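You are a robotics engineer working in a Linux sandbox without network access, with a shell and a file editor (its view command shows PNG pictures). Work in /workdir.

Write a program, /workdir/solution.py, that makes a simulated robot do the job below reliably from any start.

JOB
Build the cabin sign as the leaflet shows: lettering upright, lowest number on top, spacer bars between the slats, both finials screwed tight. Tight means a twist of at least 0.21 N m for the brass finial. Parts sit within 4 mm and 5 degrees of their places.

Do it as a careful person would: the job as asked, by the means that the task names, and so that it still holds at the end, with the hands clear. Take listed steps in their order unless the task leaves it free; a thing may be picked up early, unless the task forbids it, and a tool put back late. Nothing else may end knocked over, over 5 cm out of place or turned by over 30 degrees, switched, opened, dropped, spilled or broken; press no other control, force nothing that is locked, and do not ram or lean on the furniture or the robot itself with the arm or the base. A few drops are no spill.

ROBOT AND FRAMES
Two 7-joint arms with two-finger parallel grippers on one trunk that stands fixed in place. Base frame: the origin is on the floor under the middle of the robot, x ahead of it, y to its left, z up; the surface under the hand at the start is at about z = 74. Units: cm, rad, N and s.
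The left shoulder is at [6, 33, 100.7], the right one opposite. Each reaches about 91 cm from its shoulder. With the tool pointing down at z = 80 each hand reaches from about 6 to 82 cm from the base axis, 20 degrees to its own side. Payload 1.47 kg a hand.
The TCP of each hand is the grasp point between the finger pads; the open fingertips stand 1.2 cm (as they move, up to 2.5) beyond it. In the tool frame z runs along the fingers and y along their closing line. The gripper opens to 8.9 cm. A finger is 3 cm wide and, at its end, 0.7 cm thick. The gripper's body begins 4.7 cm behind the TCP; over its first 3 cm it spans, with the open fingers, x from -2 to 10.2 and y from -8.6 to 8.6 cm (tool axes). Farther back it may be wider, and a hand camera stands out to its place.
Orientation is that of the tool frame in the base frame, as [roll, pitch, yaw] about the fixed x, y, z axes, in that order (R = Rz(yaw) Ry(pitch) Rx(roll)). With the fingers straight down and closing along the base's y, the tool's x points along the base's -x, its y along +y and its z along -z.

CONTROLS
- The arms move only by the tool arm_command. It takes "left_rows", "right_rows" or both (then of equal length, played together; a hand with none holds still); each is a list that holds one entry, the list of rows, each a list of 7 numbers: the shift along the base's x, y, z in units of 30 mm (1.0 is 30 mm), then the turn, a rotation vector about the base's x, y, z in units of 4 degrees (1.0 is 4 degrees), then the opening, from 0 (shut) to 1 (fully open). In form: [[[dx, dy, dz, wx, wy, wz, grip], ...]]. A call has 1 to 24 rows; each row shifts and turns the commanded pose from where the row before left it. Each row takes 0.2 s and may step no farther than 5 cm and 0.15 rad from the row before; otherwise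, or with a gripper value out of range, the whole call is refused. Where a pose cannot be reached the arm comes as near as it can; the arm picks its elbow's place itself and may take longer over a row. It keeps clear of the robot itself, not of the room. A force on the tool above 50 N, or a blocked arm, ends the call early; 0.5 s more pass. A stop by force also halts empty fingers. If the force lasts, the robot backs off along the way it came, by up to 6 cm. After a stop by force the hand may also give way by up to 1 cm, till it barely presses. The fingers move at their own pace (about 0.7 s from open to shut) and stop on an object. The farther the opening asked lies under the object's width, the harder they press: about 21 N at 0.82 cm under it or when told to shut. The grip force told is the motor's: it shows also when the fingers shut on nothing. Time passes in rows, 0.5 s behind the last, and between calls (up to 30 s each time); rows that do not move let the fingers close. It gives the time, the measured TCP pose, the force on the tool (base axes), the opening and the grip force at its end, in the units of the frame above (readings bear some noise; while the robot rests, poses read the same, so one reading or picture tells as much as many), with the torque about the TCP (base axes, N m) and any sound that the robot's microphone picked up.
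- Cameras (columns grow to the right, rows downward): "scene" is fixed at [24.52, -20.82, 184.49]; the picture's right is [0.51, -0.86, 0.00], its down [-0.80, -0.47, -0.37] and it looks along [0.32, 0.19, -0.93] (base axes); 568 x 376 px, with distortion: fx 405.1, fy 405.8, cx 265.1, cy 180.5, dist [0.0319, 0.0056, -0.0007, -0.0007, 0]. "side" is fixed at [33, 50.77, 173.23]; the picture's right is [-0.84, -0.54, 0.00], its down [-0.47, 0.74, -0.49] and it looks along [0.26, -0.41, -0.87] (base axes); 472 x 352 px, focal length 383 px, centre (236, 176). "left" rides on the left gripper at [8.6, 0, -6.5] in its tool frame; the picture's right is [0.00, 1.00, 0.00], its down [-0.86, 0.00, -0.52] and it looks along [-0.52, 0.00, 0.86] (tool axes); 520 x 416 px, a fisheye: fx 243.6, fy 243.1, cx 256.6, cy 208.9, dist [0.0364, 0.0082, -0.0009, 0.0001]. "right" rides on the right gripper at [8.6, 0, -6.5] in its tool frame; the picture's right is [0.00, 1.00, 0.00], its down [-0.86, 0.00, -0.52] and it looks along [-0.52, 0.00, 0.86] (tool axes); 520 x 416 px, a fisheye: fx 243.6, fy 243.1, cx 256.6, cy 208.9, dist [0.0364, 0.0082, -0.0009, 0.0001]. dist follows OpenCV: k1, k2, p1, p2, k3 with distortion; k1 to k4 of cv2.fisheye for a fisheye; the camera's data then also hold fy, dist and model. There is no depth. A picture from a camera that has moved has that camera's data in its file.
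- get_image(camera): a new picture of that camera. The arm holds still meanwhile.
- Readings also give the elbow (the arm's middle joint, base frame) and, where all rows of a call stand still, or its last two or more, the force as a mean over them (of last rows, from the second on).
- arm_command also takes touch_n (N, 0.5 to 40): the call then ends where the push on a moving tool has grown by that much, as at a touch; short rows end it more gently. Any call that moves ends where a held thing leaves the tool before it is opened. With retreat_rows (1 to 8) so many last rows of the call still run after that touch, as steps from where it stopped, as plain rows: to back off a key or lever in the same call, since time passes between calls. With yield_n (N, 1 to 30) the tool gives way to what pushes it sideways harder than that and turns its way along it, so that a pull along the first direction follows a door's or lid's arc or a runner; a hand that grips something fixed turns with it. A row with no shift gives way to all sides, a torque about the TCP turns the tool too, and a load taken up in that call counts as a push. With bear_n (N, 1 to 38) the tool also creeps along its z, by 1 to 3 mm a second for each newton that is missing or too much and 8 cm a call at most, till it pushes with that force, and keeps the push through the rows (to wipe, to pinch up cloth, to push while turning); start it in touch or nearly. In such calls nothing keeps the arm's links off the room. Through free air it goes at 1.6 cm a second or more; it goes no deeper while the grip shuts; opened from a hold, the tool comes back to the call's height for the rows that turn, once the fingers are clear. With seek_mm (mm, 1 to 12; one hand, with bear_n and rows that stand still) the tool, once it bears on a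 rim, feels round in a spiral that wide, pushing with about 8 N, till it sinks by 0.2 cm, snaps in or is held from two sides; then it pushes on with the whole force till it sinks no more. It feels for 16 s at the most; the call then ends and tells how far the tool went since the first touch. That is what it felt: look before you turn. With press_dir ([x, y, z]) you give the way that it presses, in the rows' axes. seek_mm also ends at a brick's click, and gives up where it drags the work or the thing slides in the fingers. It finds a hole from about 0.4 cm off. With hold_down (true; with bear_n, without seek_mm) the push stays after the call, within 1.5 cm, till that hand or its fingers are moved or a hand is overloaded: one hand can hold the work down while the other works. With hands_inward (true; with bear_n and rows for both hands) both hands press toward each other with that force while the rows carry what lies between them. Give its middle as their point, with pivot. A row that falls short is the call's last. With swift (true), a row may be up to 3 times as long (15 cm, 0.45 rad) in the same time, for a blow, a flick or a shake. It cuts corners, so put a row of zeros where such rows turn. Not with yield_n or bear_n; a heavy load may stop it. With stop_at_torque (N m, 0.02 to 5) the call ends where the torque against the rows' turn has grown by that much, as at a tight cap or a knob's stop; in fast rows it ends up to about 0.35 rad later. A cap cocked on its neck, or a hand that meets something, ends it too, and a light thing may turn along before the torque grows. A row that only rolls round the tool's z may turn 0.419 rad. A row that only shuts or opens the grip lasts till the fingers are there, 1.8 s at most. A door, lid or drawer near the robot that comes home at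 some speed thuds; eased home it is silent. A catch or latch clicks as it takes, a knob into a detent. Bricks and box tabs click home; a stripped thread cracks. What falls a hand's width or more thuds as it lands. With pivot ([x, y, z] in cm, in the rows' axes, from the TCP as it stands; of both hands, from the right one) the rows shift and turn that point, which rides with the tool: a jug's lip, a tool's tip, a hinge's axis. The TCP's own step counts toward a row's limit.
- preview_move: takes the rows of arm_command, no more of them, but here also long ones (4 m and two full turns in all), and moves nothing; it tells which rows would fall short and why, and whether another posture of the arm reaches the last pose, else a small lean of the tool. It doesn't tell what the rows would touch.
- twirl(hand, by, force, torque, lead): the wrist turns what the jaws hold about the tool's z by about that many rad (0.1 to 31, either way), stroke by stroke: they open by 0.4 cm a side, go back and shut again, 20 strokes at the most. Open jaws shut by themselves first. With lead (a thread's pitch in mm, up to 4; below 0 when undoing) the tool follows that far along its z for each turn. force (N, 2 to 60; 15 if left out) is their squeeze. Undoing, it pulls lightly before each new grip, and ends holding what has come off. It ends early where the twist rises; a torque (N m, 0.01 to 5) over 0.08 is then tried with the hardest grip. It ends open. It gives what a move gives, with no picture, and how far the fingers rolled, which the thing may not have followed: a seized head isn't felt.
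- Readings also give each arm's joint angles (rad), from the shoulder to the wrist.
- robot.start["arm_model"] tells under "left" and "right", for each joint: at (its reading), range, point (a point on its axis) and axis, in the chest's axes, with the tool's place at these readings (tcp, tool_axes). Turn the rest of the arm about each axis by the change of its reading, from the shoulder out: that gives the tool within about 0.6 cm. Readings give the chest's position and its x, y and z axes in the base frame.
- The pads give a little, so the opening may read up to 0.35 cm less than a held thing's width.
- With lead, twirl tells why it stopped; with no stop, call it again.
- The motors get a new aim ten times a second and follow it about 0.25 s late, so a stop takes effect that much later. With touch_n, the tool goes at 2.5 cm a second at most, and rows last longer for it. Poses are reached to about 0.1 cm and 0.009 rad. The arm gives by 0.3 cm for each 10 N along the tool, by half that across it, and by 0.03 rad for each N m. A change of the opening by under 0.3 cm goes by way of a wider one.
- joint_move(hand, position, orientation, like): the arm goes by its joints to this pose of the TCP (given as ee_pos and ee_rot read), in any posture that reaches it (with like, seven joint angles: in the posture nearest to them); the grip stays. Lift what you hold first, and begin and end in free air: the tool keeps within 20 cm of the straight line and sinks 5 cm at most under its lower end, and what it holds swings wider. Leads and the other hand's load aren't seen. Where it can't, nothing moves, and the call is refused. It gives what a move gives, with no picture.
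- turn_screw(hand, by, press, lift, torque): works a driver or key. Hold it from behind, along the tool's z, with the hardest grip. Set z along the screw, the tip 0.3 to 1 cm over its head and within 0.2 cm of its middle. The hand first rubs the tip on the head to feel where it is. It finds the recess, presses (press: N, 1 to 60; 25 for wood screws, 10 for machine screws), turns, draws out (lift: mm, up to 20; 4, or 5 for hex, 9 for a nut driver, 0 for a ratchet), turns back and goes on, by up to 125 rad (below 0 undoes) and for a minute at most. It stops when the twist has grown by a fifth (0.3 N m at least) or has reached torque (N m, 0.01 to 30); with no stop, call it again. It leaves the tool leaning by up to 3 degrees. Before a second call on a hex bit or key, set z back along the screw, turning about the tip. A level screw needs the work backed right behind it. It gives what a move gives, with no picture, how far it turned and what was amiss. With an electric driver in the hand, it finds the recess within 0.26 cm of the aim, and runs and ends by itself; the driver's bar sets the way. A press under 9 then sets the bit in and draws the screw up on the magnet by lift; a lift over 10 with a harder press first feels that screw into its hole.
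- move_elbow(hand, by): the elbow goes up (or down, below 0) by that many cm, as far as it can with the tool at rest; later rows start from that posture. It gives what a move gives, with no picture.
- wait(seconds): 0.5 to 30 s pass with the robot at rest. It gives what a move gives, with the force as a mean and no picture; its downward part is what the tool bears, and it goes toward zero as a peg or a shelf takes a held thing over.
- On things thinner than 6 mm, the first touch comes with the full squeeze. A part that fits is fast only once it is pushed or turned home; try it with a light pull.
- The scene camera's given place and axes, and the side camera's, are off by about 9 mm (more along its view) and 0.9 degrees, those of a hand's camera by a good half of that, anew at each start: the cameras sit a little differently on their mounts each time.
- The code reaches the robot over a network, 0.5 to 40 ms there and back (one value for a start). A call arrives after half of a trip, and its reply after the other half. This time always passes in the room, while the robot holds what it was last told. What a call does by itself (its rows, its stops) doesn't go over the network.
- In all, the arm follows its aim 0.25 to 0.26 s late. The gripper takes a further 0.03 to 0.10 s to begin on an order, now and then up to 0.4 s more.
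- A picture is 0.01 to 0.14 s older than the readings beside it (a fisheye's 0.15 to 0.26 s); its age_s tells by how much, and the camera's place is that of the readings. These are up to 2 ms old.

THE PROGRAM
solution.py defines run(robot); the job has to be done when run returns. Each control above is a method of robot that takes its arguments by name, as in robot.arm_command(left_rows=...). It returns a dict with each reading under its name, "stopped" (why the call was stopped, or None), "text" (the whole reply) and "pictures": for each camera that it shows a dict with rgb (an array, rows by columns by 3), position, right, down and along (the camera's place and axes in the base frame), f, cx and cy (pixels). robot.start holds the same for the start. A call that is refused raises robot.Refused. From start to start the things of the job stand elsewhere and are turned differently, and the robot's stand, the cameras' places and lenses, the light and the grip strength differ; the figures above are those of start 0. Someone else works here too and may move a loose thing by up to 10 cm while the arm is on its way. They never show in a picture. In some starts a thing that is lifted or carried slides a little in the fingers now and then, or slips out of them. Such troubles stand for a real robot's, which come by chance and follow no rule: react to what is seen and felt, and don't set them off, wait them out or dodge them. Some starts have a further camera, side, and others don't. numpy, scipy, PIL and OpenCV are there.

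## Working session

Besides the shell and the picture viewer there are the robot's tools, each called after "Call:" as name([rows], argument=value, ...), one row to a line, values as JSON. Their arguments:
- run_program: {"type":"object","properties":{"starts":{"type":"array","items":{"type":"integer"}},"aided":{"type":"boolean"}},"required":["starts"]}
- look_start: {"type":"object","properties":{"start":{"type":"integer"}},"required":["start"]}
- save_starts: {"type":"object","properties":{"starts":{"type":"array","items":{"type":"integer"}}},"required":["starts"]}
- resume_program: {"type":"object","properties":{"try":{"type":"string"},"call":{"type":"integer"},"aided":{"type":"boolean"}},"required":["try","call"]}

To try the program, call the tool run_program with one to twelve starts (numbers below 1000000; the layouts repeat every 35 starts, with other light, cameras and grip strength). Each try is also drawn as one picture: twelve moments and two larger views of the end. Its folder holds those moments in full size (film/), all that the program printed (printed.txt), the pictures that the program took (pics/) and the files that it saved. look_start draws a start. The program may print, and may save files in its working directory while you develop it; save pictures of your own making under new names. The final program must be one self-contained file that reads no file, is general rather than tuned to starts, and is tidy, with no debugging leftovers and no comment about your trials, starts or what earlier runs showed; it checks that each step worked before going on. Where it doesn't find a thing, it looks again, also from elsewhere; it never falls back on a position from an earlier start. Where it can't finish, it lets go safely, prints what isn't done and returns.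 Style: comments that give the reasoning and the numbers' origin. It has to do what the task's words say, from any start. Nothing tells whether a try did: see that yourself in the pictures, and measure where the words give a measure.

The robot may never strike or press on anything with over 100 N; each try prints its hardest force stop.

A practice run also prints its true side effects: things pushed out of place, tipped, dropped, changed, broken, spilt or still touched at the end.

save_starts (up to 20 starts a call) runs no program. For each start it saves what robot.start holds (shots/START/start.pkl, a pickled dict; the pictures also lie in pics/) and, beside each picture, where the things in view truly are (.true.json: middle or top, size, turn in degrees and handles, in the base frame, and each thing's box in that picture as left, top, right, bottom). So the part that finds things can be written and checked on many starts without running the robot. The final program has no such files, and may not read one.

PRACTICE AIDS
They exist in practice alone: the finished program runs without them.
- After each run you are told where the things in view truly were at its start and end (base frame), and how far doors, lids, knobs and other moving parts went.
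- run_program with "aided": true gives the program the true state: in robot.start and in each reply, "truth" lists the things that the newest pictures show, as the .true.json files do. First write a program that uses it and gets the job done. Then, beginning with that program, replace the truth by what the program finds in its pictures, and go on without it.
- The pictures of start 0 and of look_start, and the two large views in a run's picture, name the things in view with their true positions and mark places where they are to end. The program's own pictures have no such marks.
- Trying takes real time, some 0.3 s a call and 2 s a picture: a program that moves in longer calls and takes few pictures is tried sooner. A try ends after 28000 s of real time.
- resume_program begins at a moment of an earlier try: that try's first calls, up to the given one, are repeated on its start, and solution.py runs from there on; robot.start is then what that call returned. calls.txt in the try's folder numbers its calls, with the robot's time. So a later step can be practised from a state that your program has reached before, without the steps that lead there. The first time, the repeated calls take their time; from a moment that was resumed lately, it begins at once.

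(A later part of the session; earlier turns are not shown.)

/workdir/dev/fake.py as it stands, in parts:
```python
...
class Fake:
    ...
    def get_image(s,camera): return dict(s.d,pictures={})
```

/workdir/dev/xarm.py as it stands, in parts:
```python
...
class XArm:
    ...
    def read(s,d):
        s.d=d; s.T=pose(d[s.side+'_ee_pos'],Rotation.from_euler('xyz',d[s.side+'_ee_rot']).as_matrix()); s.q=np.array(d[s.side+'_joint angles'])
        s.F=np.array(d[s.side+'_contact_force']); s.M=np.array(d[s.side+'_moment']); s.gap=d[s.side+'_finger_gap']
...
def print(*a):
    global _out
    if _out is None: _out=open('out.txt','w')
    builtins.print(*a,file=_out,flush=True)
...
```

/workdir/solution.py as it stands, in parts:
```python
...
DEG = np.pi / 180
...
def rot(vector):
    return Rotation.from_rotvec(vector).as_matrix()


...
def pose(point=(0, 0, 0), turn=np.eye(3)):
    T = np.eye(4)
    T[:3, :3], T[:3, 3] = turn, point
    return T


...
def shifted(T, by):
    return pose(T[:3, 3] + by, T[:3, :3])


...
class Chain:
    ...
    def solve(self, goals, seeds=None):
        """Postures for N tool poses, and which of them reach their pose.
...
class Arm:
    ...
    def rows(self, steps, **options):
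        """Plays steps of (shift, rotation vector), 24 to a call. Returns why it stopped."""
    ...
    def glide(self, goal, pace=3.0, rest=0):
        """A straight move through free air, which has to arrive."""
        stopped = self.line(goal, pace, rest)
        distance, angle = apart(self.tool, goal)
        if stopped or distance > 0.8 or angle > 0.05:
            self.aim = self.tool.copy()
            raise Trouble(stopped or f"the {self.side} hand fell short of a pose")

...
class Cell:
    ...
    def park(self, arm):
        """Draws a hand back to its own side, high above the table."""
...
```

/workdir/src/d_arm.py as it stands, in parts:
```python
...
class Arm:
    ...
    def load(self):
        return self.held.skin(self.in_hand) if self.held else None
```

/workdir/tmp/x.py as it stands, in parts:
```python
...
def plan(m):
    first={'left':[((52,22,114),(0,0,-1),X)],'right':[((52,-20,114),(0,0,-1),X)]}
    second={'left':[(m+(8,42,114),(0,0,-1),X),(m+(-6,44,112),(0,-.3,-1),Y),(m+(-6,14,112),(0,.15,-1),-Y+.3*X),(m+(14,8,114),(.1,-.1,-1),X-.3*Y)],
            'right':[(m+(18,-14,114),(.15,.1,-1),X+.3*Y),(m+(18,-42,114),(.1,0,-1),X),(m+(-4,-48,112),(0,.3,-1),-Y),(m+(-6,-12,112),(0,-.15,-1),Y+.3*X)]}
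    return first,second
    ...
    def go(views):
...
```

```bash
cd /workdir && cat src/d_arm.py src/e_cell.py
```

```text
# --------------------------------------------------------------------------------------
# The hand's bulk, and one arm's plain moves.
# --------------------------------------------------------------------------------------
FULL_GAP = 8.9
FINGER_HALF_WIDTH = 1.5
TIP = 2.45  # fingertips beyond the TCP at openings up to 4 cm


class Trouble(Exception):
    """A step did not go as planned. Whoever catches this looks again and tries anew."""


@functools.lru_cache(None)
def hand_boxes(gap):
    """The hand as boxes in the tool frame, the six boxes of the fingers first."""
    # The fingers ride on 5.5 cm links: tips 1.2 cm beyond the TCP when open, 2.5 at most.
    tip = np.sqrt(5.5 ** 2 - (3.55 - (FULL_GAP - gap) / 2) ** 2) - 3.0
    g, w = gap / 2, FINGER_HALF_WIDTH
    pieces = [((-w, g, tip - 1.8), (w, g + 0.75, tip)),
              ((-w, g, tip - 4.2), (w, g + 1.35, tip - 1.8)),
              ((-w, g, tip - 5.8), (w, g + 2.1, tip - 4.2)),
              ((-1.3, g + 0.5, tip - 9.8), (1.3, g + 4.3, tip - 5.8))]
    boxes = [box_between(np.multiply(a, (1, side, 1)), np.multiply(b, (1, side, 1)))
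             for a, b in pieces for side in (1, -1)]
    camera = rot(-31 * DEG * Y)
    return boxes + [box_between((-2.4, -5.2, -7.0), (2.4, 5.2, -4.7)),
                    box_between((-3.2, -5.2, -10.0), (3.2, 5.2, -7.0)),
                    box_between((-3.8, -5.6, -19.0), (3.8, 5.6, -10.0)),
                    (pose((9.4, 0, -7.9), camera), np.array([1.6, 1.8, 1.5])),
                    (pose((5.8, 0, -10.6), camera), np.array([2.8, 0.7, 0.6]))]


@functools.lru_cache(None)
def hand_skin(gap):
    """Points on the hand, and the room that each needs: little for fingers, which work
    close to things, more for the body, whose points lie farther apart."""
    groups = [skin(box, 1.0 if k < 6 else 2.2) for k, box in enumerate(hand_boxes(gap))]
    needs = [np.full(len(group), 0.0 if k < 6 else 0.5) for k, group in enumerate(groups)]
    return np.vstack(groups), np.concatenate(needs)


def tenth(value):
    return round(float(value), 1)


class Arm:
    # Radii that hold upper arm, the forearm's two stretches, wrist and flange, with their
    # joints' housings.
    LINK_RADII = np.array([8.5, 8.0, 7.0, 6.5, 5.0])

    def __init__(self, robot, side):
        self.robot, self.side = robot, side
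        start = robot.start
        chest = pose(start["chest position"], rot(rotvec(np.array(start["chest axes"]).T)))
        self.chain = Chain(start["arm_model"][side], chest)
        self.bias = np.zeros(3)  # from the pose readings to where the hand camera puts the tool
        self.read(start)
        self.aim = self.tool.copy()  # the commanded pose, from which rows count
        self.grip = 1.0
        self.held, self.in_hand = None, None
        self.settled = True
        self.other = None

    def read(self, reply):
        def value(name):
            return np.array(reply[f"{self.side}_{name}"], float)

        turn = Rotation.from_euler("xyz", value("ee_rot")).as_matrix()
        self.tool = pose(value("ee_pos") + self.bias, turn)
        self.q, self.gap = value("joint angles"), float(value("finger_gap"))
        self.force = value("mean force" if f"{self.side}_mean force" in reply else "contact_force")
        self.moment = value("moment")

    def call(self, control, **arguments):
        reply = getattr(self.robot, control)(**arguments)
        self.read(reply)
        self.settled = control == "wait"
        if self.held:
            self.held.T = self.tool @ self.in_hand
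        return reply

    def skeleton(self, q):
        """For N postures: the tool poses and the six points that the links run between."""
        T, points, ways = self.chain.forward(q)
        elbow, wrist = points[:, 3], points[:, 4]
        bend = wrist + ways[:, 4] * ((elbow - wrist) * ways[:, 4]).sum(1)[:, None] * 0.7
        top, flange = (T[:, :3, 3] - back * T[:, :3, 2] for back in (25.0, 20.0))
        return T, np.stack([points[:, 0], elbow, bend, wrist, top, flange], 1)

    def boxes(self, q=None, gap=None):
        """Hand and links as boxes in the base frame, now or in another posture."""
        T, bones = self.skeleton(self.q if q is None else q)
        tool = self.tool if q is None else T[0]
        hand = hand_boxes(tenth(self.gap if gap is None else gap))
        boxes = [(tool @ B, half) for B, half in hand]
        for a, b, r in zip(bones[0], bones[0, 1:], 0.9 * self.LINK_RADII):
            frame = axes(b - a, np.cross(b - a, Z) + 0.01 * tool[:3, 0])
            boxes.append((pose((a + b) / 2, frame), np.array([r, r, norm(b - a) / 2 + 0.7 * r])))
        return boxes

    def clearance(self, postures, obstacles, gap, load=None):
        """The least room around hand, load (points in the tool frame) and links, per posture."""
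        points, needs = hand_skin(tenth(gap))
        if load is not None:
            points, needs = np.vstack([points, load]), np.r_[needs, np.zeros(len(load))]
        share = np.linspace(0.2, 1, 5)[:, None, None]
        needs = np.r_[needs, np.tile(self.LINK_RADII, 5)]
        room = []
        for T, bones in zip(*self.skeleton(postures)):
            links = (bones[:-1] + share * (bones[1:] - bones[:-1])).reshape(-1, 3)
            room.append((obstacles.distance(np.vstack([carry(T, points), links])) - needs).min())
        return np.array(room)

    def rows(self, steps, **options):
        """Plays steps of (shift, rotation vector), 24 to a call. Returns why it stopped."""
        rows = [[*map(float, shift / 3), *map(float, turn / (4 * DEG)), float(self.grip)]
                for shift, turn in steps]
        for first in range(0, len(rows), 24):
            reply = self.call("arm_command", **{f"{self.side}_rows": [rows[first:first + 24]]},
                              **options)
            if reply["stopped"]:
                self.aim = self.tool.copy()
                return reply["stopped"]
        return None

    def line(self, goal, pace=3.0, rest=0, **options):
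        """A straight move, pace cm to a row, then so many rows at rest. Returns why it
        stopped early, if it did."""
        shift, turn = goal[:3, 3] - self.aim[:3, 3], rotvec(goal[:3, :3] @ self.aim[:3, :3].T)
        count = int(np.ceil(max(norm(shift) / pace, norm(turn) / 0.13, 0.1)))
        still = (np.zeros(3), np.zeros(3))
        stopped = self.rows([(shift / count, turn / count)] * count + [still] * rest, **options)
        if not stopped:
            self.aim, self.settled = goal.copy(), rest >= 2
        elif "touch_n" in options:
            # After a touch the commanded pose stays on the line, level with the tool.
            way = unit(shift)
            self.aim = shifted(goal, way * np.dot(self.tool[:3, 3] - goal[:3, 3], way))
        return stopped

    def glide(self, goal, pace=3.0, rest=0):
        """A straight move through free air, which has to arrive."""
        stopped = self.line(goal, pace, rest)
        distance, angle = apart(self.tool, goal)
        if stopped or distance > 0.8 or angle > 0.05:
            self.aim = self.tool.copy()
            raise Trouble(stopped or f"the {self.side} hand fell short of a pose")

    def swing(self, q, goal):
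        """Goes by the joints to the posture q, in which the tool has the pose goal."""
        try:
            reply = self.call("joint_move", hand=self.side, like=q.tolist(),
                              position=(goal[:3, 3] - self.bias).tolist(),
                              orientation=Rotation.from_matrix(goal[:3, :3]).as_euler("xyz").tolist())
        except self.robot.Refused as refusal:
            raise Trouble(f"a move of the {self.side} arm was refused: {refusal}") from refusal
        self.aim = self.tool.copy() if reply["stopped"] else goal.copy()
        if reply["stopped"]:
            raise Trouble(reply["stopped"])

    def fingers(self, gap):
        """Opens to this gap, or grips with full force at 0."""
        if abs(gap / FULL_GAP - self.grip) > 0.005:
            self.grip = float(np.clip(gap / FULL_GAP, 0, 1))
            self.line(self.aim)

    def settle(self):
        """Pictures are up to 0.26 s old, and the arm creeps on that long after a move."""
        if not self.settled:
            self.call("wait", seconds=0.5)

    def load(self):
        return self.held.skin(self.in_hand) if self.held else None


# --------------------------------------------------------------------------------------
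# The work cell: what stands where, and how an arm gets about without touching it.
# --------------------------------------------------------------------------------------
# The bench's furniture in cm from the point midway between the two boards, a few cm larger
# than it measures, since the boards lie up to 2 cm off their usual spots.
TABLE_FRONT, TABLE_BACK, TABLE_HALF_WIDTH = -20.0, 58.0, 59.0
FURNITURE = [((TABLE_FRONT - 4, -63, TABLE_Z - 6), (62, 63, TABLE_Z)),  # table top
             ((31, -46, 104), (62, 14, 140)),  # wall shelf with its brackets and basket
             ((27, -75, 148), (62, 45, 190)),  # upper shelf
             ((57, -90, 60), (70, 90, 190)),  # wall
             ((-90, -100, 40), (12, -60, 190))]  # rack
# The plate that both arms stand on, and the pole between them, in the base frame.
ROBOT_BODY = [((-20, -48, 60), (15, 48, 76)), ((-12, -5, 74), (2, 5, 190))]


def pointing_down(point, yaw=0.0):
    return pose(point, axes(-Z, heading(yaw)))


class Cell:
    def __init__(self, robot):
        self.robot = robot
        self.left, self.right = self.arms = [Arm(robot, "left"), Arm(robot, "right")]
        self.left.other, self.right.other = self.right, self.left
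        self.things = []
        self.middle = None
        # Until the bench has been seen, keep above anything that may stand on it.
        self.room = [box_between(*ends) for ends in ROBOT_BODY]
        self.unseen = [box_between((18, -70, 60), (110, 75, TABLE_Z + 22.6))]

    def furnish(self, slat_board, spacer_board):
        """Places the furniture and the leaflet, once the boards' poses are known."""
        self.middle = (slat_board[:3, 3] + spacer_board[:3, 3]) / 2 * [1, 1, 0]
        self.room += [box_between(self.middle + low, self.middle + high) for low, high in FURNITURE]
        # The leaflet, 42 cm wide and 30 cm long, leans back by 29 degrees from a line 19 to
        # 22 cm behind the spacer board's middle.
        foot = pose(spacer_board[:3, 3] * [1, 1, 0] + [18.0, 0, TABLE_Z], rot(29 * DEG * Y))
        self.room.append((foot @ pose((4, 0, 14)), np.array([4, 24.5, 17.5])))

    def obstacles(self, without=(), extra=()):
        """Everything but the arms, the things in the hands and those named."""
        skip = [*without, self.left.held, self.right.held]
        boxes = [box for thing in self.things if thing not in skip for box in thing.boxes()]
        return Boxes(self.room + self.unseen + boxes + list(extra))

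    @staticmethod
    def bulk(arm):
        return arm.boxes() + (arm.held.boxes() if arm.held else [])

    @staticmethod
    def way_is_free(arm, a, b, obstacles):
        """Checks the straight way in joint space. It has to keep 2 cm off things, less only
        near an end that is closer than that itself."""
        # No joint moves any point of hand or load faster than these radii.
        travel = np.abs(b - a) @ [70, 70, 35, 55, 35, 40, 17]
        postures = np.linspace(a, b, int(travel / 4) + 3)
        load = arm.load()
        first, last = arm.clearance(postures[[0, -1]], obstacles, arm.gap, load)
        gone = np.linspace(0, travel, len(postures))
        needed = np.minimum(2.0, np.minimum(first + 0.04 * gone, last + 0.04 * gone[::-1]) - 0.3)
        order = sorted(range(1, len(postures) - 1), key=lambda k: (k % 8 != 4, k % 2))
        return all(arm.clearance(postures[k], obstacles, arm.gap, load)[0] >= needed[k]
                   for k in order)

    def route(self, arm, goal, obstacles):
        """Postures that lead to the posture goal: the shortest free path over a few raised
        and drawn-in versions of its ends (Dijkstra, checking edges only when they are due)."""
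        nodes = [arm.q, goal]
        for q in (arm.q, goal, (arm.q + goal) / 2):
            T = arm.chain.forward(q)[0][0]
            inward = unit((arm.chain.shoulder + 30 * X - T[:3, 3]) * [1, 1, 0])
            moves = [up * Z + back * inward
                     for up, back in ((7, 0), (15, 0), (26, 0), (8, 8), (18, 10), (28, 16), (5, 20))]
            raised, good = arm.chain.solve([shifted(T, move) for move in moves], q)
            nodes += list(raised[good & (arm.chain.room(raised) > 0.03)])
            nodes.append(np.array([wrap(q[0] + q[2]) / 2, -0.5, 0, 1.9, 0, 1.7, q[6]]))
        roomy = arm.clearance(np.array(nodes), obstacles, arm.gap, arm.load()) > 2.0
        roomy[:2] = True
        queue, done = [(0.0, [0])], set()
        while queue:
            cost, path = heapq.heappop(queue)
            here = path[-1]
            if here in done or (here and not self.way_is_free(arm, nodes[path[-2]], nodes[here],
                                                               obstacles)):
                continue
            if here == 1:
                return [nodes[k] for k in path[1:]]
            done.add(here)
            for k in np.flatnonzero(roomy):
                heapq.heappush(queue, (cost + 1 + norm(nodes[k] - nodes[here]), path + [k]))
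        return None

    def travel(self, arm, goal, q, sweep=()):
        """Takes the tool to the pose goal in the posture q. The other arm is parked first if
        it is in the way of that, or of the postures in sweep that are to follow."""
        other = Boxes(self.bulk(arm.other))
        crowded = arm.clearance(np.array([q, *sweep]), other, arm.gap, arm.load()).min() < 1.5
        path = None if crowded else self.route(arm, q, self.obstacles(extra=self.bulk(arm.other)))
        if path is None and not arm.other.held:
            self.park(arm.other)
            path = self.route(arm, q, self.obstacles(extra=self.bulk(arm.other)))
        if path is None:
            raise Trouble(f"no free way for the {arm.side} arm")
        self.follow(arm, path, goal)

    @staticmethod
    def follow(arm, path, goal):
        """joint_move refuses ways that stray 20 cm from the straight line or sag 5 cm, so
        legs that come near that are halved."""
        path = list(path)
        while path:
            tools = arm.chain.forward(np.linspace(arm.q, path[0], 9))[0]
            points = tools[:, :3, 3]
            strays = norm(points - np.linspace(points[0], points[-1], 9)).max()
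            sags = min(points[0, 2], points[-1, 2]) - points[:, 2].min()
            if strays > 14 or sags > 3:
                path.insert(0, (arm.q + path[0]) / 2)
            else:
                q = path.pop(0)
                arm.swing(q, tools[-1] if path else goal)

    def park(self, arm):
        """Draws a hand back to its own side, high above the table."""
        obstacles = self.obstacles(extra=self.bulk(arm.other))
        side = np.sign(arm.chain.shoulder[1])
        for x, y in ((30, 48), (30, 42), (28, 36), (26, 31)):
            goal = pointing_down((x, side * y, 114))
            q = arm.chain.solve(goal)[0][0]
            if arm.clearance(q, obstacles, FULL_GAP, arm.load())[0] > 3:
                if apart(arm.tool, goal)[0] < 1:
                    return
                path = self.route(arm, q, obstacles)
                if path:
                    return self.follow(arm, path, goal)
        raise Trouble(f"the {arm.side} arm cannot draw back")
```

```bash
cd /workdir && cat dev/rec.py dev/xarm.py dev/logs.py dev/fake.py dev/truth.py dev/fit0.py tmp/x.py
```

```text
# ---- DEV ONLY: recorder ----
import pickle as _pickle, time as _time
class Recorder:
    def __init__(s,robot):
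        s._r=robot; s.start=robot.start; s.Refused=robot.Refused; s._f=open('log.pkl','wb'); s.n=0
        s._w('start',{},robot.start,0)
    def _w(s,*a):
        _pickle.dump(a,s._f); s._f.flush()
    def note(s,tag,val=None): s._w('note',{'tag':tag},val,0)
    def __getattr__(s,name):
        f=getattr(s._r,name)
        def g(**kw):
            t=_time.time()
            try: d=f(**kw)
            except s.Refused as e:
                s._w(name,kw,{'refused':str(e)},_time.time()-t); raise
            s.n+=1
            s._w(name,kw,d,_time.time()-t); return d
        return g
np.set_printoptions(precision=3,suppress=True,linewidth=200)
MOUNT=pose([8.6,0,-6.5],np.column_stack([[0,1,0],[-.856,0,-.517],[-.517,0,.856]]))
class XArm:
    def __init__(s,robot,side):
        s.r=robot; s.side=side; st=robot.start
        s.ch=Chain(st['arm_model'][side],pose(st['chest position'],np.array(st['chest axes']).T))
        s.read(st); s.C=s.T.copy(); s.g=1.0
    def read(s,d):
        s.d=d; s.T=pose(d[s.side+'_ee_pos'],Rotation.from_euler('xyz',d[s.side+'_ee_rot']).as_matrix()); s.q=np.array(d[s.side+'_joint angles'])
        s.F=np.array(d[s.side+'_contact_force']); s.M=np.array(d[s.side+'_moment']); s.gap=d[s.side+'_finger_gap']
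    def move(s,T=None,g=None,v=4.0,w=0.14,still=0,**kw):
        T=s.C if T is None else T
        if g is not None: s.g=g
        dp=T[:3,3]-s.C[:3,3]; rv=rotvec(T[:3,:3]@s.C[:3,:3].T)
        n=max(1,int(np.ceil(max(norm(dp)/v,norm(rv)/w))))
        rows=[[*(dp/n/3),*(np.degrees(rv)/n/4),s.g]]*n+[[0]*6+[s.g]]*still
        rows=[[float(a) for a in r] for r in rows]
        for i in range(0,len(rows),24):
            d=s.r.arm_command(**{s.side+'_rows':[rows[i:i+24]]},**kw); s.read(d)
            if d['stopped']:
                print('STOP',d['stopped'],s.T[:3,3],s.F); s.C=s.T.copy(); return d
        s.C=T
        e=apart(T,s.T)
        if e[0]>.5 or e[1]>.03: print('SHORT',e,s.q); s.C=s.T.copy()
        return d
    def by(s,d,**kw): return s.move(shifted(s.C,np.array(d,float)),**kw)
    def jm(s,T):
        q,ok=s.ch.solve(T)
        if not ok[0] or s.ch.room(q)[0]<.03: print('NOIK',q,ok); return False
        try: d=s.r.joint_move(hand=s.side,position=T[:3,3].tolist(),orientation=Rotation.from_matrix(T[:3,:3]).as_euler('xyz').tolist(),like=q[0].tolist())
        except s.r.Refused as e: print('REFUSED',e); return False
        s.read(d); s.C=T if not d['stopped'] else s.T.copy()
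        if d['stopped']: print('jm',d['stopped'])
        return True
    def pic(s,tag):
        s.read(s.r.wait(seconds=.5)); s.r.note(tag); return s.r.get_image(camera=s.side)
    def view(s,tgt,along,dist,up):
        a=unit(along); A=axes(a,np.cross(a,up))
        return pose(np.array(tgt)-a*dist,A)@inv(MOUNT)
def down(p,yaw): return pose(p,axes(-Z,heading(yaw*DEG)))
import builtins
_out=None
def print(*a):
    global _out
    if _out is None: _out=open('out.txt','w')
    builtins.print(*a,file=_out,flush=True)
def truth(robot,name):
    d=robot.get_image(camera='scene')
    return [(np.array(t['centre']),t['yaw'],t['tilt']) for t in d['truth'] if name in t['name']]
import pickle,glob
def load(run):
    f=open(glob.glob(f'/workdir/runs/{int(run):03d}_*/log.pkl')[0],'rb'); out=[]
    while True:
        try: out.append(pickle.load(f))
        except Exception: return out
def pics(run):
    out={};tag=None;last=None;n=0
    for name,kw,d,t in load(run):
        if name=='note': tag=kw['tag']
        elif name=='get_image':
            out[tag or 'p%d'%n]=(kw['camera'],d['pictures'][kw['camera']],last); tag=None; n+=1
        elif 'left_ee_pos' in d: last=d
    return out
# kinematic stand-in for the robot (dev only)
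import pickle as _pk
from truth import things as TT
class Fake:
    class Refused(Exception): pass
    def __init__(s,k):
        s.start=_pk.load(open(f'/workdir/shots/{k}/start.pkl','rb')); s.start['truth']=TT(k); s.d=dict(s.start); s.n=0
    def joint_move(s,hand,position,orientation,like):
        s.n+=1; s.d.update({hand+'_ee_pos':position,hand+'_ee_rot':orientation,hand+'_joint angles':like}); return dict(s.d,pictures={})
    def wait(s,seconds): return dict(s.d,pictures={})
    def get_image(s,camera): return dict(s.d,pictures={})
import json,glob
def things(s):
    out={}
    for f in glob.glob(f'/workdir/shots/{s}/pics/*.true.json'):
        for t in json.load(open(f))['things']:
            out[(t['name'],tuple(t['centre']) if 'centre' in t else None)]=t
    return sorted(out.values(),key=lambda t:t['name'])
if __name__=='__main__':
    import sys
    for s in sys.argv[1:]:
        print('--',s)
        for t in things(s):
            print('  ',*[v for k,v in t.items() if k!='box'])
import sys; sys.path.insert(0,'/workdir/dev')
for f in('a_geom','b_kin','c_shapes'): exec(open(f'/workdir/src/{f}.py').read())
from logs import *; from mont import *
np.set_printoptions(precision=3,suppress=True,linewidth=200)
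FIX={}; LENS={'left':np.zeros(6),'right':np.zeros(6)}; REST={'plinth':75.8,'slat board':74.4,'spacer board':74.4}
class V:
    def __init__(s,name,c):
        s.name=name; s.c=c; s.given=pose(c['position'],rot(rotvec(np.column_stack([c['right'],c['down'],c['along']]))))
        s.im=cv2.GaussianBlur(c['rgb'].astype(np.float32),(0,0),.6)
        m=np.zeros((416,520),np.uint8); cv2.circle(m,(257,209),262,1,-1); m[250:]=0; m[250:370,185:335]=1; m[:3]=0;m[:,:3]=0;m[:,-3:]=0; s.mask=m
    @property
    def T(s): return s.given@FIX[s.name]
    def pix(s,pc,dl=0):
        c=s.c; r=np.maximum(norm(pc[...,:2]),1e-9); th=np.arctan2(r,pc[...,2]); k=c['dist']
        d=th*(1+k[0]*th**2+k[1]*th**4+k[2]*th**6+k[3]*th**8)/r
        L=LENS[s.name.split('_')[0]]+dl; d=d*(1+L[4]*th**2+L[5]*th**4)
        return np.stack([c['f']*(1+L[0])*pc[...,0]*d+c['cx']-OFF+L[2]*243,c['fy']*(1+L[1])*pc[...,1]*d+c['cy']-OFF+L[3]*243],-1)
    def proj(s,P): return s.pix(carry(inv(s.T),P))
OFF=0.5
def samp(im,uv): return cv2.remap(im,uv.astype(np.float32),None,cv2.INTER_LINEAR)
def measure(v,kind,T,occ,R):
    eye=v.T[:3,3]; p,t,o,sil=SHAPES[kind].outline(carry(inv(T),eye)); P=carry(T,p)
    uv=v.proj(P); ok=samp(v.mask,uv[None])[0]>0
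    ok&=~occ.hide(eye,carry(T,p+.05*o))
    tt=(v.proj(carry(T,p+.01*t))-uv)*100; ok&=norm(tt)>2
    if ok.sum()<3: return None
    p,t,o,sil,uv,tt=[a[ok] for a in(p,t,o,sil,uv,unit(tt))]; n=tt[:,::-1]*[1,-1]
    s=np.arange(-R-1,R+1.01,.5)
    pr=sum(samp(v.im,uv[:,None]+s[None,:,None]*n[:,None]+k*tt[:,None]) for k in(-1,0,1))/3
    g=norm(pr[:,2:]-pr[:,:-2]); s=s[1:-1]; g=ndimage.gaussian_filter1d(g,.8,axis=1)
    pk=(g[:,1:-1]>g[:,2:])&(g[:,1:-1]>=g[:,:-2]); sc=np.where(pk,g[:,1:-1],0)*np.exp(-.5*(s[1:-1]/R*1.5)**2)
    i=sc.argmax(1)+1; r=np.arange(len(i)); a,b,c=g[r,i-1],g[r,i],g[r,i+1]
    d=s[i]+.5*.5*(a-c)/np.minimum(a-2*b+c,-1e-6); w=np.clip((b-2)/10,0,1)*(sc.max(1)>0)*np.where(sil,1,.5)
    d=np.where(w>0,d,0)
    return p,t,o,n,uv+d[:,None]*n,w
def fit(views,things,Rs,cams=True,lens=0,free=1):
    names=sorted(FIX); N=6*(len(things)+len(names)+2)
    for R in Rs:
        occ=Boxes([(T@pose(m),h) for k,T in things for m,h,_ in SHAPES[k].boxes])
        M=[(v,i,measure(v,k,T,occ,R)) for v in views for i,(k,T) in enumerate(things)]
        for it in range(3):
            H=np.diag(np.tile([1,1,1,100,100,100.],N//6)); b=np.zeros(N); out=[]
            for v,i,m in M:
                if m is None: continue
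                p,t,o,n,uv,w=m; T=things[i][1]; C=v.T; pc=carry(inv(C)@T,p); u=v.pix(pc)
                G=np.stack([((v.pix(pc+1e-3*e)-u)*n).sum(1)*1e3 for e in np.eye(3)],1); r=((uv-u)*n).sum(1)
                Gp=G@(C[:3,:3].T@T[:3,:3]); J=np.hstack([Gp*free,np.cross(p,Gp)*free,-G*cams,-np.cross(pc,G)*cams,np.stack([((v.pix(pc,1e-4*e)-u)*n).sum(1)*1e4 for e in np.eye(6)],1)*lens]); l=N//6-2+v.name.startswith('right')
                ww=w/(1+(r/(R/4))**2); j=len(things)+names.index(v.name); ix=np.r_[6*i:6*i+6,6*j:6*j+6,6*l:6*l+6]
                H[np.ix_(ix,ix)]+=J.T@(J*ww[:,None]); b[ix]+=J.T@(ww*r); out.append((v,i,p,t,o,Gp,r,w))
            for i,(k,T) in enumerate(things):
                if k in REST: H[6*i+2,6*i+2]+=1e4; b[6*i+2]+=1e4*(REST[k]-T[2,3])
            x=np.linalg.solve(H,b).reshape(-1,6); LENS['left']+=x[-2]; LENS['right']+=x[-1]
            for i in range(len(things)): things[i][1]=things[i][1]@pose(x[i,:3],rot(x[i,3:]))
            for j,nm in enumerate(names): FIX[nm]=FIX[nm]@pose(x[len(things)+j,:3],rot(x[len(things)+j,3:]))
    r=np.concatenate([o[6] for o in out]);w=np.concatenate([o[7] for o in out]); print('med',np.median(abs(r[w>.4])),(w>.4).sum())
    return out
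def report(out,things,i):
    p,t,o,G,r,w=[np.concatenate([x[k] for x in out if x[1]==i]) for k in range(2,8)]
    base=p-t*(p*t).sum(1)[:,None]; key=np.round(np.hstack([base,abs(t)]),2)+0
    for k in np.unique(key,axis=0):
        m=(key==k).all(1)
        if w[m].sum()<10 or k[3:].max()<.99: continue
        x=np.zeros(3)
        for _ in range(5):
            ww=w[m]/(1+((r[m]-G[m]@x)/.5)**2); H=G[m].T@(G[m]*ww[:,None]); x=np.linalg.solve(H+np.eye(3)*np.trace(H)*.01,G[m].T@(ww*r[m]))
        print('  ',things[i][0],k[:3],'xyz'[k[3:].argmax()],np.round(x,2),int(w[m].sum()))
def cam_tool(eye,along,up):
    a=unit(along); return pose(eye,axes(a,np.cross(a,up)))@inv(MOUNT)
def plan(m):
    first={'left':[((52,22,114),(0,0,-1),X)],'right':[((52,-20,114),(0,0,-1),X)]}
    second={'left':[(m+(8,42,114),(0,0,-1),X),(m+(-6,44,112),(0,-.3,-1),Y),(m+(-6,14,112),(0,.15,-1),-Y+.3*X),(m+(14,8,114),(.1,-.1,-1),X-.3*Y)],
            'right':[(m+(18,-14,114),(.15,.1,-1),X+.3*Y),(m+(18,-42,114),(.1,0,-1),X),(m+(-4,-48,112),(0,.3,-1),-Y),(m+(-6,-12,112),(0,-.15,-1),Y+.3*X)]}
    return first,second
def run(robot):
    robot=Recorder(robot)
    cell=Cell(robot)
    def go(views):
        for arm in cell.arms:
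            for v in views[arm.side]:
                T=cam_tool(*v); q,ok=arm.chain.solve(T)
                c=arm.clearance(q,cell.obstacles(),8.9)[0]
                if not ok[0] or c<1: print('skip',arm.side,v,ok,c); continue
                try: cell.travel(arm,T,q[0])
                except Trouble as e: print(e); continue
                arm.settle(); d=robot.get_image(camera=arm.side); seen.update({t['name']:t for t in d['truth']})
    seen={t['name']:t for t in robot.start['truth']}
    go(plan(np.zeros(3))[0])
    cell.furnish(pose(seen['slat board']['centre']),pose(seen['spacer board']['centre']))
    go(plan(cell.middle)[1])
```

View /workdir/start0/pics/000_scene.png

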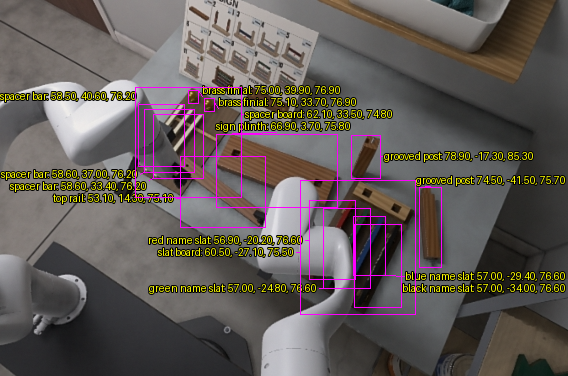

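```bash
cd /workdir && python3 dev/truth.py 0 26 && ls shots/0/pics runs/004_start6 runs/004_start6/pics | head -80; cat tmp/t.py; python3 -c "
import json;print(json.dumps(json.load(open('shots/0/pics/000_scene.true.json')))[:1500])"
```

```text
-- 0
   black name slat [57.0, -34.0, 76.6] [24.3, 1.2, 3.6] -180.0 0 [74.8, 78.4]
   blue name slat [57.0, -29.4, 76.6] [24.3, 1.2, 3.6] -180.0 0 [74.8, 78.4]
   brass finial [75.0, 39.9, 76.9] [2.9, 2.9, 4.2] 91.0 0 [74.8, 79.0]
   brass finial [75.1, 33.7, 76.9] [2.9, 2.9, 4.2] 91.0 0 [74.8, 79.0]
   green name slat [57.0, -24.8, 76.6] [24.3, 1.2, 3.6] -180.0 0 [74.8, 78.4]
   grooved post [78.9, -17.3, 85.3] [3.4, 3.4, 22.6] 101.0 0 [74.0, 96.6]
   grooved post [74.5, -41.5, 75.7] [3.4, 3.4, 22.6] -62.0 90 [74.0, 77.4]
   red name slat [56.9, -20.2, 76.6] [24.3, 1.2, 3.6] -180.0 0 [74.8, 78.4]
   sign plinth [66.9, 3.7, 75.8] [34.0, 11.0, 3.6] -80.0 0 [74.0, 77.6]
   slat board [60.5, -27.1, 75.5] [19.0, 33.0, 3.0] -90.0 0 [74.0, 77.0]
   spacer bar [58.5, 40.6, 76.2] [24.3, 1.2, 1.2] -179.0 0 [75.6, 76.8]
   spacer bar [58.6, 37.0, 76.2] [24.3, 1.2, 1.2] -179.0 0 [75.6, 76.8]
   spacer bar [58.6, 33.4, 76.2] [24.3, 1.2, 1.2] -179.0 0 [75.6, 76.8]
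   spacer board [62.1, 33.5, 74.8] [19.0, 33.0, 1.6] -89.0 0 [74.0, 75.6]
   top rail [53.1, 14.3, 75.1] [31.0, 4.2, 1.2] 85.0 2 [74.0, 76.2]
-- 26
   black name slat [51.4, -34.4, 76.4] [24.3, 1.2, 3.6] -147.0 5 [74.0, 78.8]
   blue name slat [57.3, -25.0, 76.6] [24.3, 1.2, 3.6] -180.0 0 [74.8, 78.4]
   brass finial [73.3, 47.4, 76.9] [2.9, 2.9, 4.2] 178.0 0 [74.8, 79.0]
   brass finial [73.0, 39.8, 76.9] [2.9, 2.9, 4.2] 95.0 0 [74.8, 79.0]
   cabin sign leaflet [89.6, 38.5, 87.3] [42.0, 19.3, 26.5] -88.0 0 [74.0, 100.5]
   green name slat [57.3, -20.4, 76.6] [24.3, 1.2, 3.6] -180.0 0 [74.8, 78.4]
   grooved post [55.7, -4.0, 75.7] [3.4, 3.4, 22.6] 71.0 90 [74.0, 77.4]
   grooved post [82.8, -8.0, 75.7] [3.4, 3.4, 22.6] -119.0 90 [74.0, 77.4]
   red name slat [57.3, -15.8, 76.6] [24.3, 1.2, 3.6] -180.0 0 [74.8, 78.4]
   sign plinth [58.1, 13.9, 75.8] [34.0, 11.0, 3.6] -16.0 0 [74.0, 77.6]
   slat board [60.8, -22.7, 75.5] [19.0, 33.0, 3.0] -90.0 0 [74.0, 77.0]
   spacer bar [55.9, 45.6, 76.2] [24.3, 1.2, 1.2] -175.0 0 [75.6, 76.8]
   spacer bar [56.2, 42.0, 76.2] [24.3, 1.2, 1.2] -175.0 0 [75.6, 76.8]
   spacer bar [56.5, 38.4, 76.2] [24.3, 1.2, 1.2] -175.0 0 [75.6, 76.8]
   spacer board [60.0, 38.7, 74.8] [19.0, 33.0, 1.6] -85.0 0 [74.0, 75.6]
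   top rail [60.5, 32.9, 76.2] [31.0, 4.2, 1.2] -175.0 0 [75.6, 76.8]
runs/004_start6:
calls.txt
film
film.png
log.pkl
pics
printed.txt
solution.py

runs/004_start6/pics:
000_left.json
000_left.png
000_right.json
000_right.png
000_scene.json
000_scene.png
000_side.json
000_side.png
005_right.json
005_right.png
007_right.json
007_right.png
009_right.json
009_right.png
012_right.json
012_right.png
015_right.json
015_right.png
018_right.json
018_right.png
020_right.json
020_right.png
022_right.json
022_right.png
025_right.json
025_right.png
027_right.json
027_right.png
029_right.json
029_right.png
032_right.json
032_right.png
034_right.json
034_right.png
036_right.json
036_right.png
039_right.json
039_right.png
041_right.json
041_right.png
043_right.json
043_right.png
046_right.json
046_right.png
048_left.json
048_left.png
050_left.json
050_left.png
053_left.json
053_left.png
055_left.json
055_left.png
057_left.json
057_left.png
060_left.json
060_left.png
062_left.json
062_left.png
064_left.json
064_left.png
067_left.json
067_left.png

shots/0/pics:
000_left.json
000_left.png
000_left.true.json
000_right.json
000_right.png
000_right.true.json
import sys,time; sys.path.insert(0,'/workdir/dev')
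exec(open('/workdir/solution.py').read()); exec(open('/workdir/dev/fake.py').read()); print=builtins.print
for k in range(35):
    r=Fake(k); t=time.time()
    try: run(r)
    except KeyError: continue
    print(k,r.n,round(time.time()-t,1),end='; ')
{"time_s": 0.0, "things": [{"name": "sign plinth", "centre": [66.9, 3.7, 75.8], "size": [34.0, 11.0, 3.6], "yaw": -80.0, "tilt": 0, "foot_top_z": [74.0, 77.6], "box": [216, 134, 337, 207]}, {"name": "grooved post", "centre": [78.9, -17.3, 85.3], "size": [3.4, 3.4, 22.6], "yaw": 101.0, "tilt": 0, "foot_top_z": [74.0, 96.6], "box": [351, 135, 380, 178]}, {"name": "grooved post", "centre": [74.5, -41.5, 75.7], "size": [3.4, 3.4, 22.6], "yaw": -62.0, "tilt": 90, "foot_top_z": [74.0, 77.4], "box": [419, 187, 441, 267]}, {"name": "blue name slat", "centre": [57.0, -29.4, 76.6], "size": [24.3, 1.2, 3.6], "yaw": -180.0, "tilt": 0, "foot_top_z": [74.8, 78.4], "box": [353, 216, 385, 275]}, {"name": "spacer bar", "centre": [58.5, 40.6, 76.2], "size": [24.3, 1.2, 1.2], "yaw": -179.0, "tilt": 0, "foot_top_z": [75.6, 76.8], "box": [138, 104, 184, 166]}, {"name": "red name slat", "centre": [56.9, -20.2, 76.6], "size": [24.3, 1.2, 3.6], "yaw": -180.0, "tilt": 0, "foot_top_z": [74.8, 78.4], "box": [309, 200, 355, 279]}, {"name": "spacer bar", "centre": [58.6, 37.0, 76.2], "size": [24.3, 1.2, 1.2], "yaw": -179.0, "tilt": 0, "foot_top_z": [75.6, 76.8], "box": [144, 109, 194, 172]}, {"name": "black name slat", "centre": [57.0, -34.0, 76.6], "size": [24.3, 1.2, 3.6], "yaw": -180.0, "tilt": 0, "foot_top_z": [74.8, 78.4], "box": [354, 224, 401, 307]}, {"name": "spacer bar", "centre": [58.6, 33.4, 76.2], "size": [24.3, 1.2, 1.2], "yaw": -179.0, "tilt": 0, "foot_top_z": [75.6, 76.8], "box": [153, 114
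```

```bash
cd /workdir && python3 - <<'E'
s=open('tmp/x.py').read()
s=s.replace("    go(plan(np.zeros(3))[0])","""    for arm in cell.arms:
        if arm.tool[2,3]<106: arm.glide(shifted(arm.tool,(107-arm.tool[2,3])*Z),pace=4)
    go(plan(np.zeros(3))[0])""")
s+="""    for arm in cell.arms:
        try: cell.park(arm)
        except Trouble as e: print(e)
    for c in robot.start['pictures']:
        if c in('scene','side'): robot.get_image(camera=c)
"""
open('tmp/x.py','w').write(s)
s=open('dev/fake.py').read()
s+="""    def arm_command(s,left_rows=None,right_rows=None,**kw):
        for hand,rows in(('left',left_rows),('right',right_rows)):
            if not rows: continue
            T=pose(s.d[hand+'_ee_pos'],Rotation.from_euler('xyz',s.d[hand+'_ee_rot']).as_matrix()); q=np.array(s.d[hand+'_joint angles'])
            ch=Chain(s.start['arm_model'][hand],pose(s.start['chest position']))
            for r in rows[0]:
                T=pose(T[:3,3]+3*np.array(r[:3]),rot(np.array(r[3:6])*4*DEG)@T[:3,:3]); q=ch.solve(T,q)[0][0]
            s.d.update({hand+'_ee_pos':T[:3,3],hand+'_ee_rot':Rotation.from_matrix(T[:3,:3]).as_euler('xyz'),hand+'_joint angles':q})
        return dict(s.d,pictures={})
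"""
open('dev/fake.py','w').write(s)
E
cat src/[a-e]_*.py dev/rec.py dev/xarm.py tmp/x.py > solution.py; cd tmp && time python3 t.py; df -h /workdir | tail -1
```

```text
0 12 4.0; 1 12 4.0; 2 12 4.2; 3 13 4.3; 4 12 4.1; 6 12 4.2; 7 12 4.2; 8 13 4.2; 9 12 4.4; 10 12 4.4; 11 12 4.3; 12 12 4.1; 13 12 4.1; 14 12 4.2; 15 12 4.5; 16 12 4.5; 17 12 4.4; 18 12 4.6; 19 13 4.4; 20 13 4.2; 21 12 4.7; 22 12 4.8; 23 12 4.2; 24 12 4.5; 25 13 4.6; 26 13 4.6; 27 12 4.3; 28 12 4.3; 29 12 4.7; 30 12 4.6; 31 12 4.5; 32 12 4.3; 34 12 4.1; /dev/vda        252G  1.6G   80G   2% /
real	2m25.641s
user	2m24.367s
sys	0m0.138s
```

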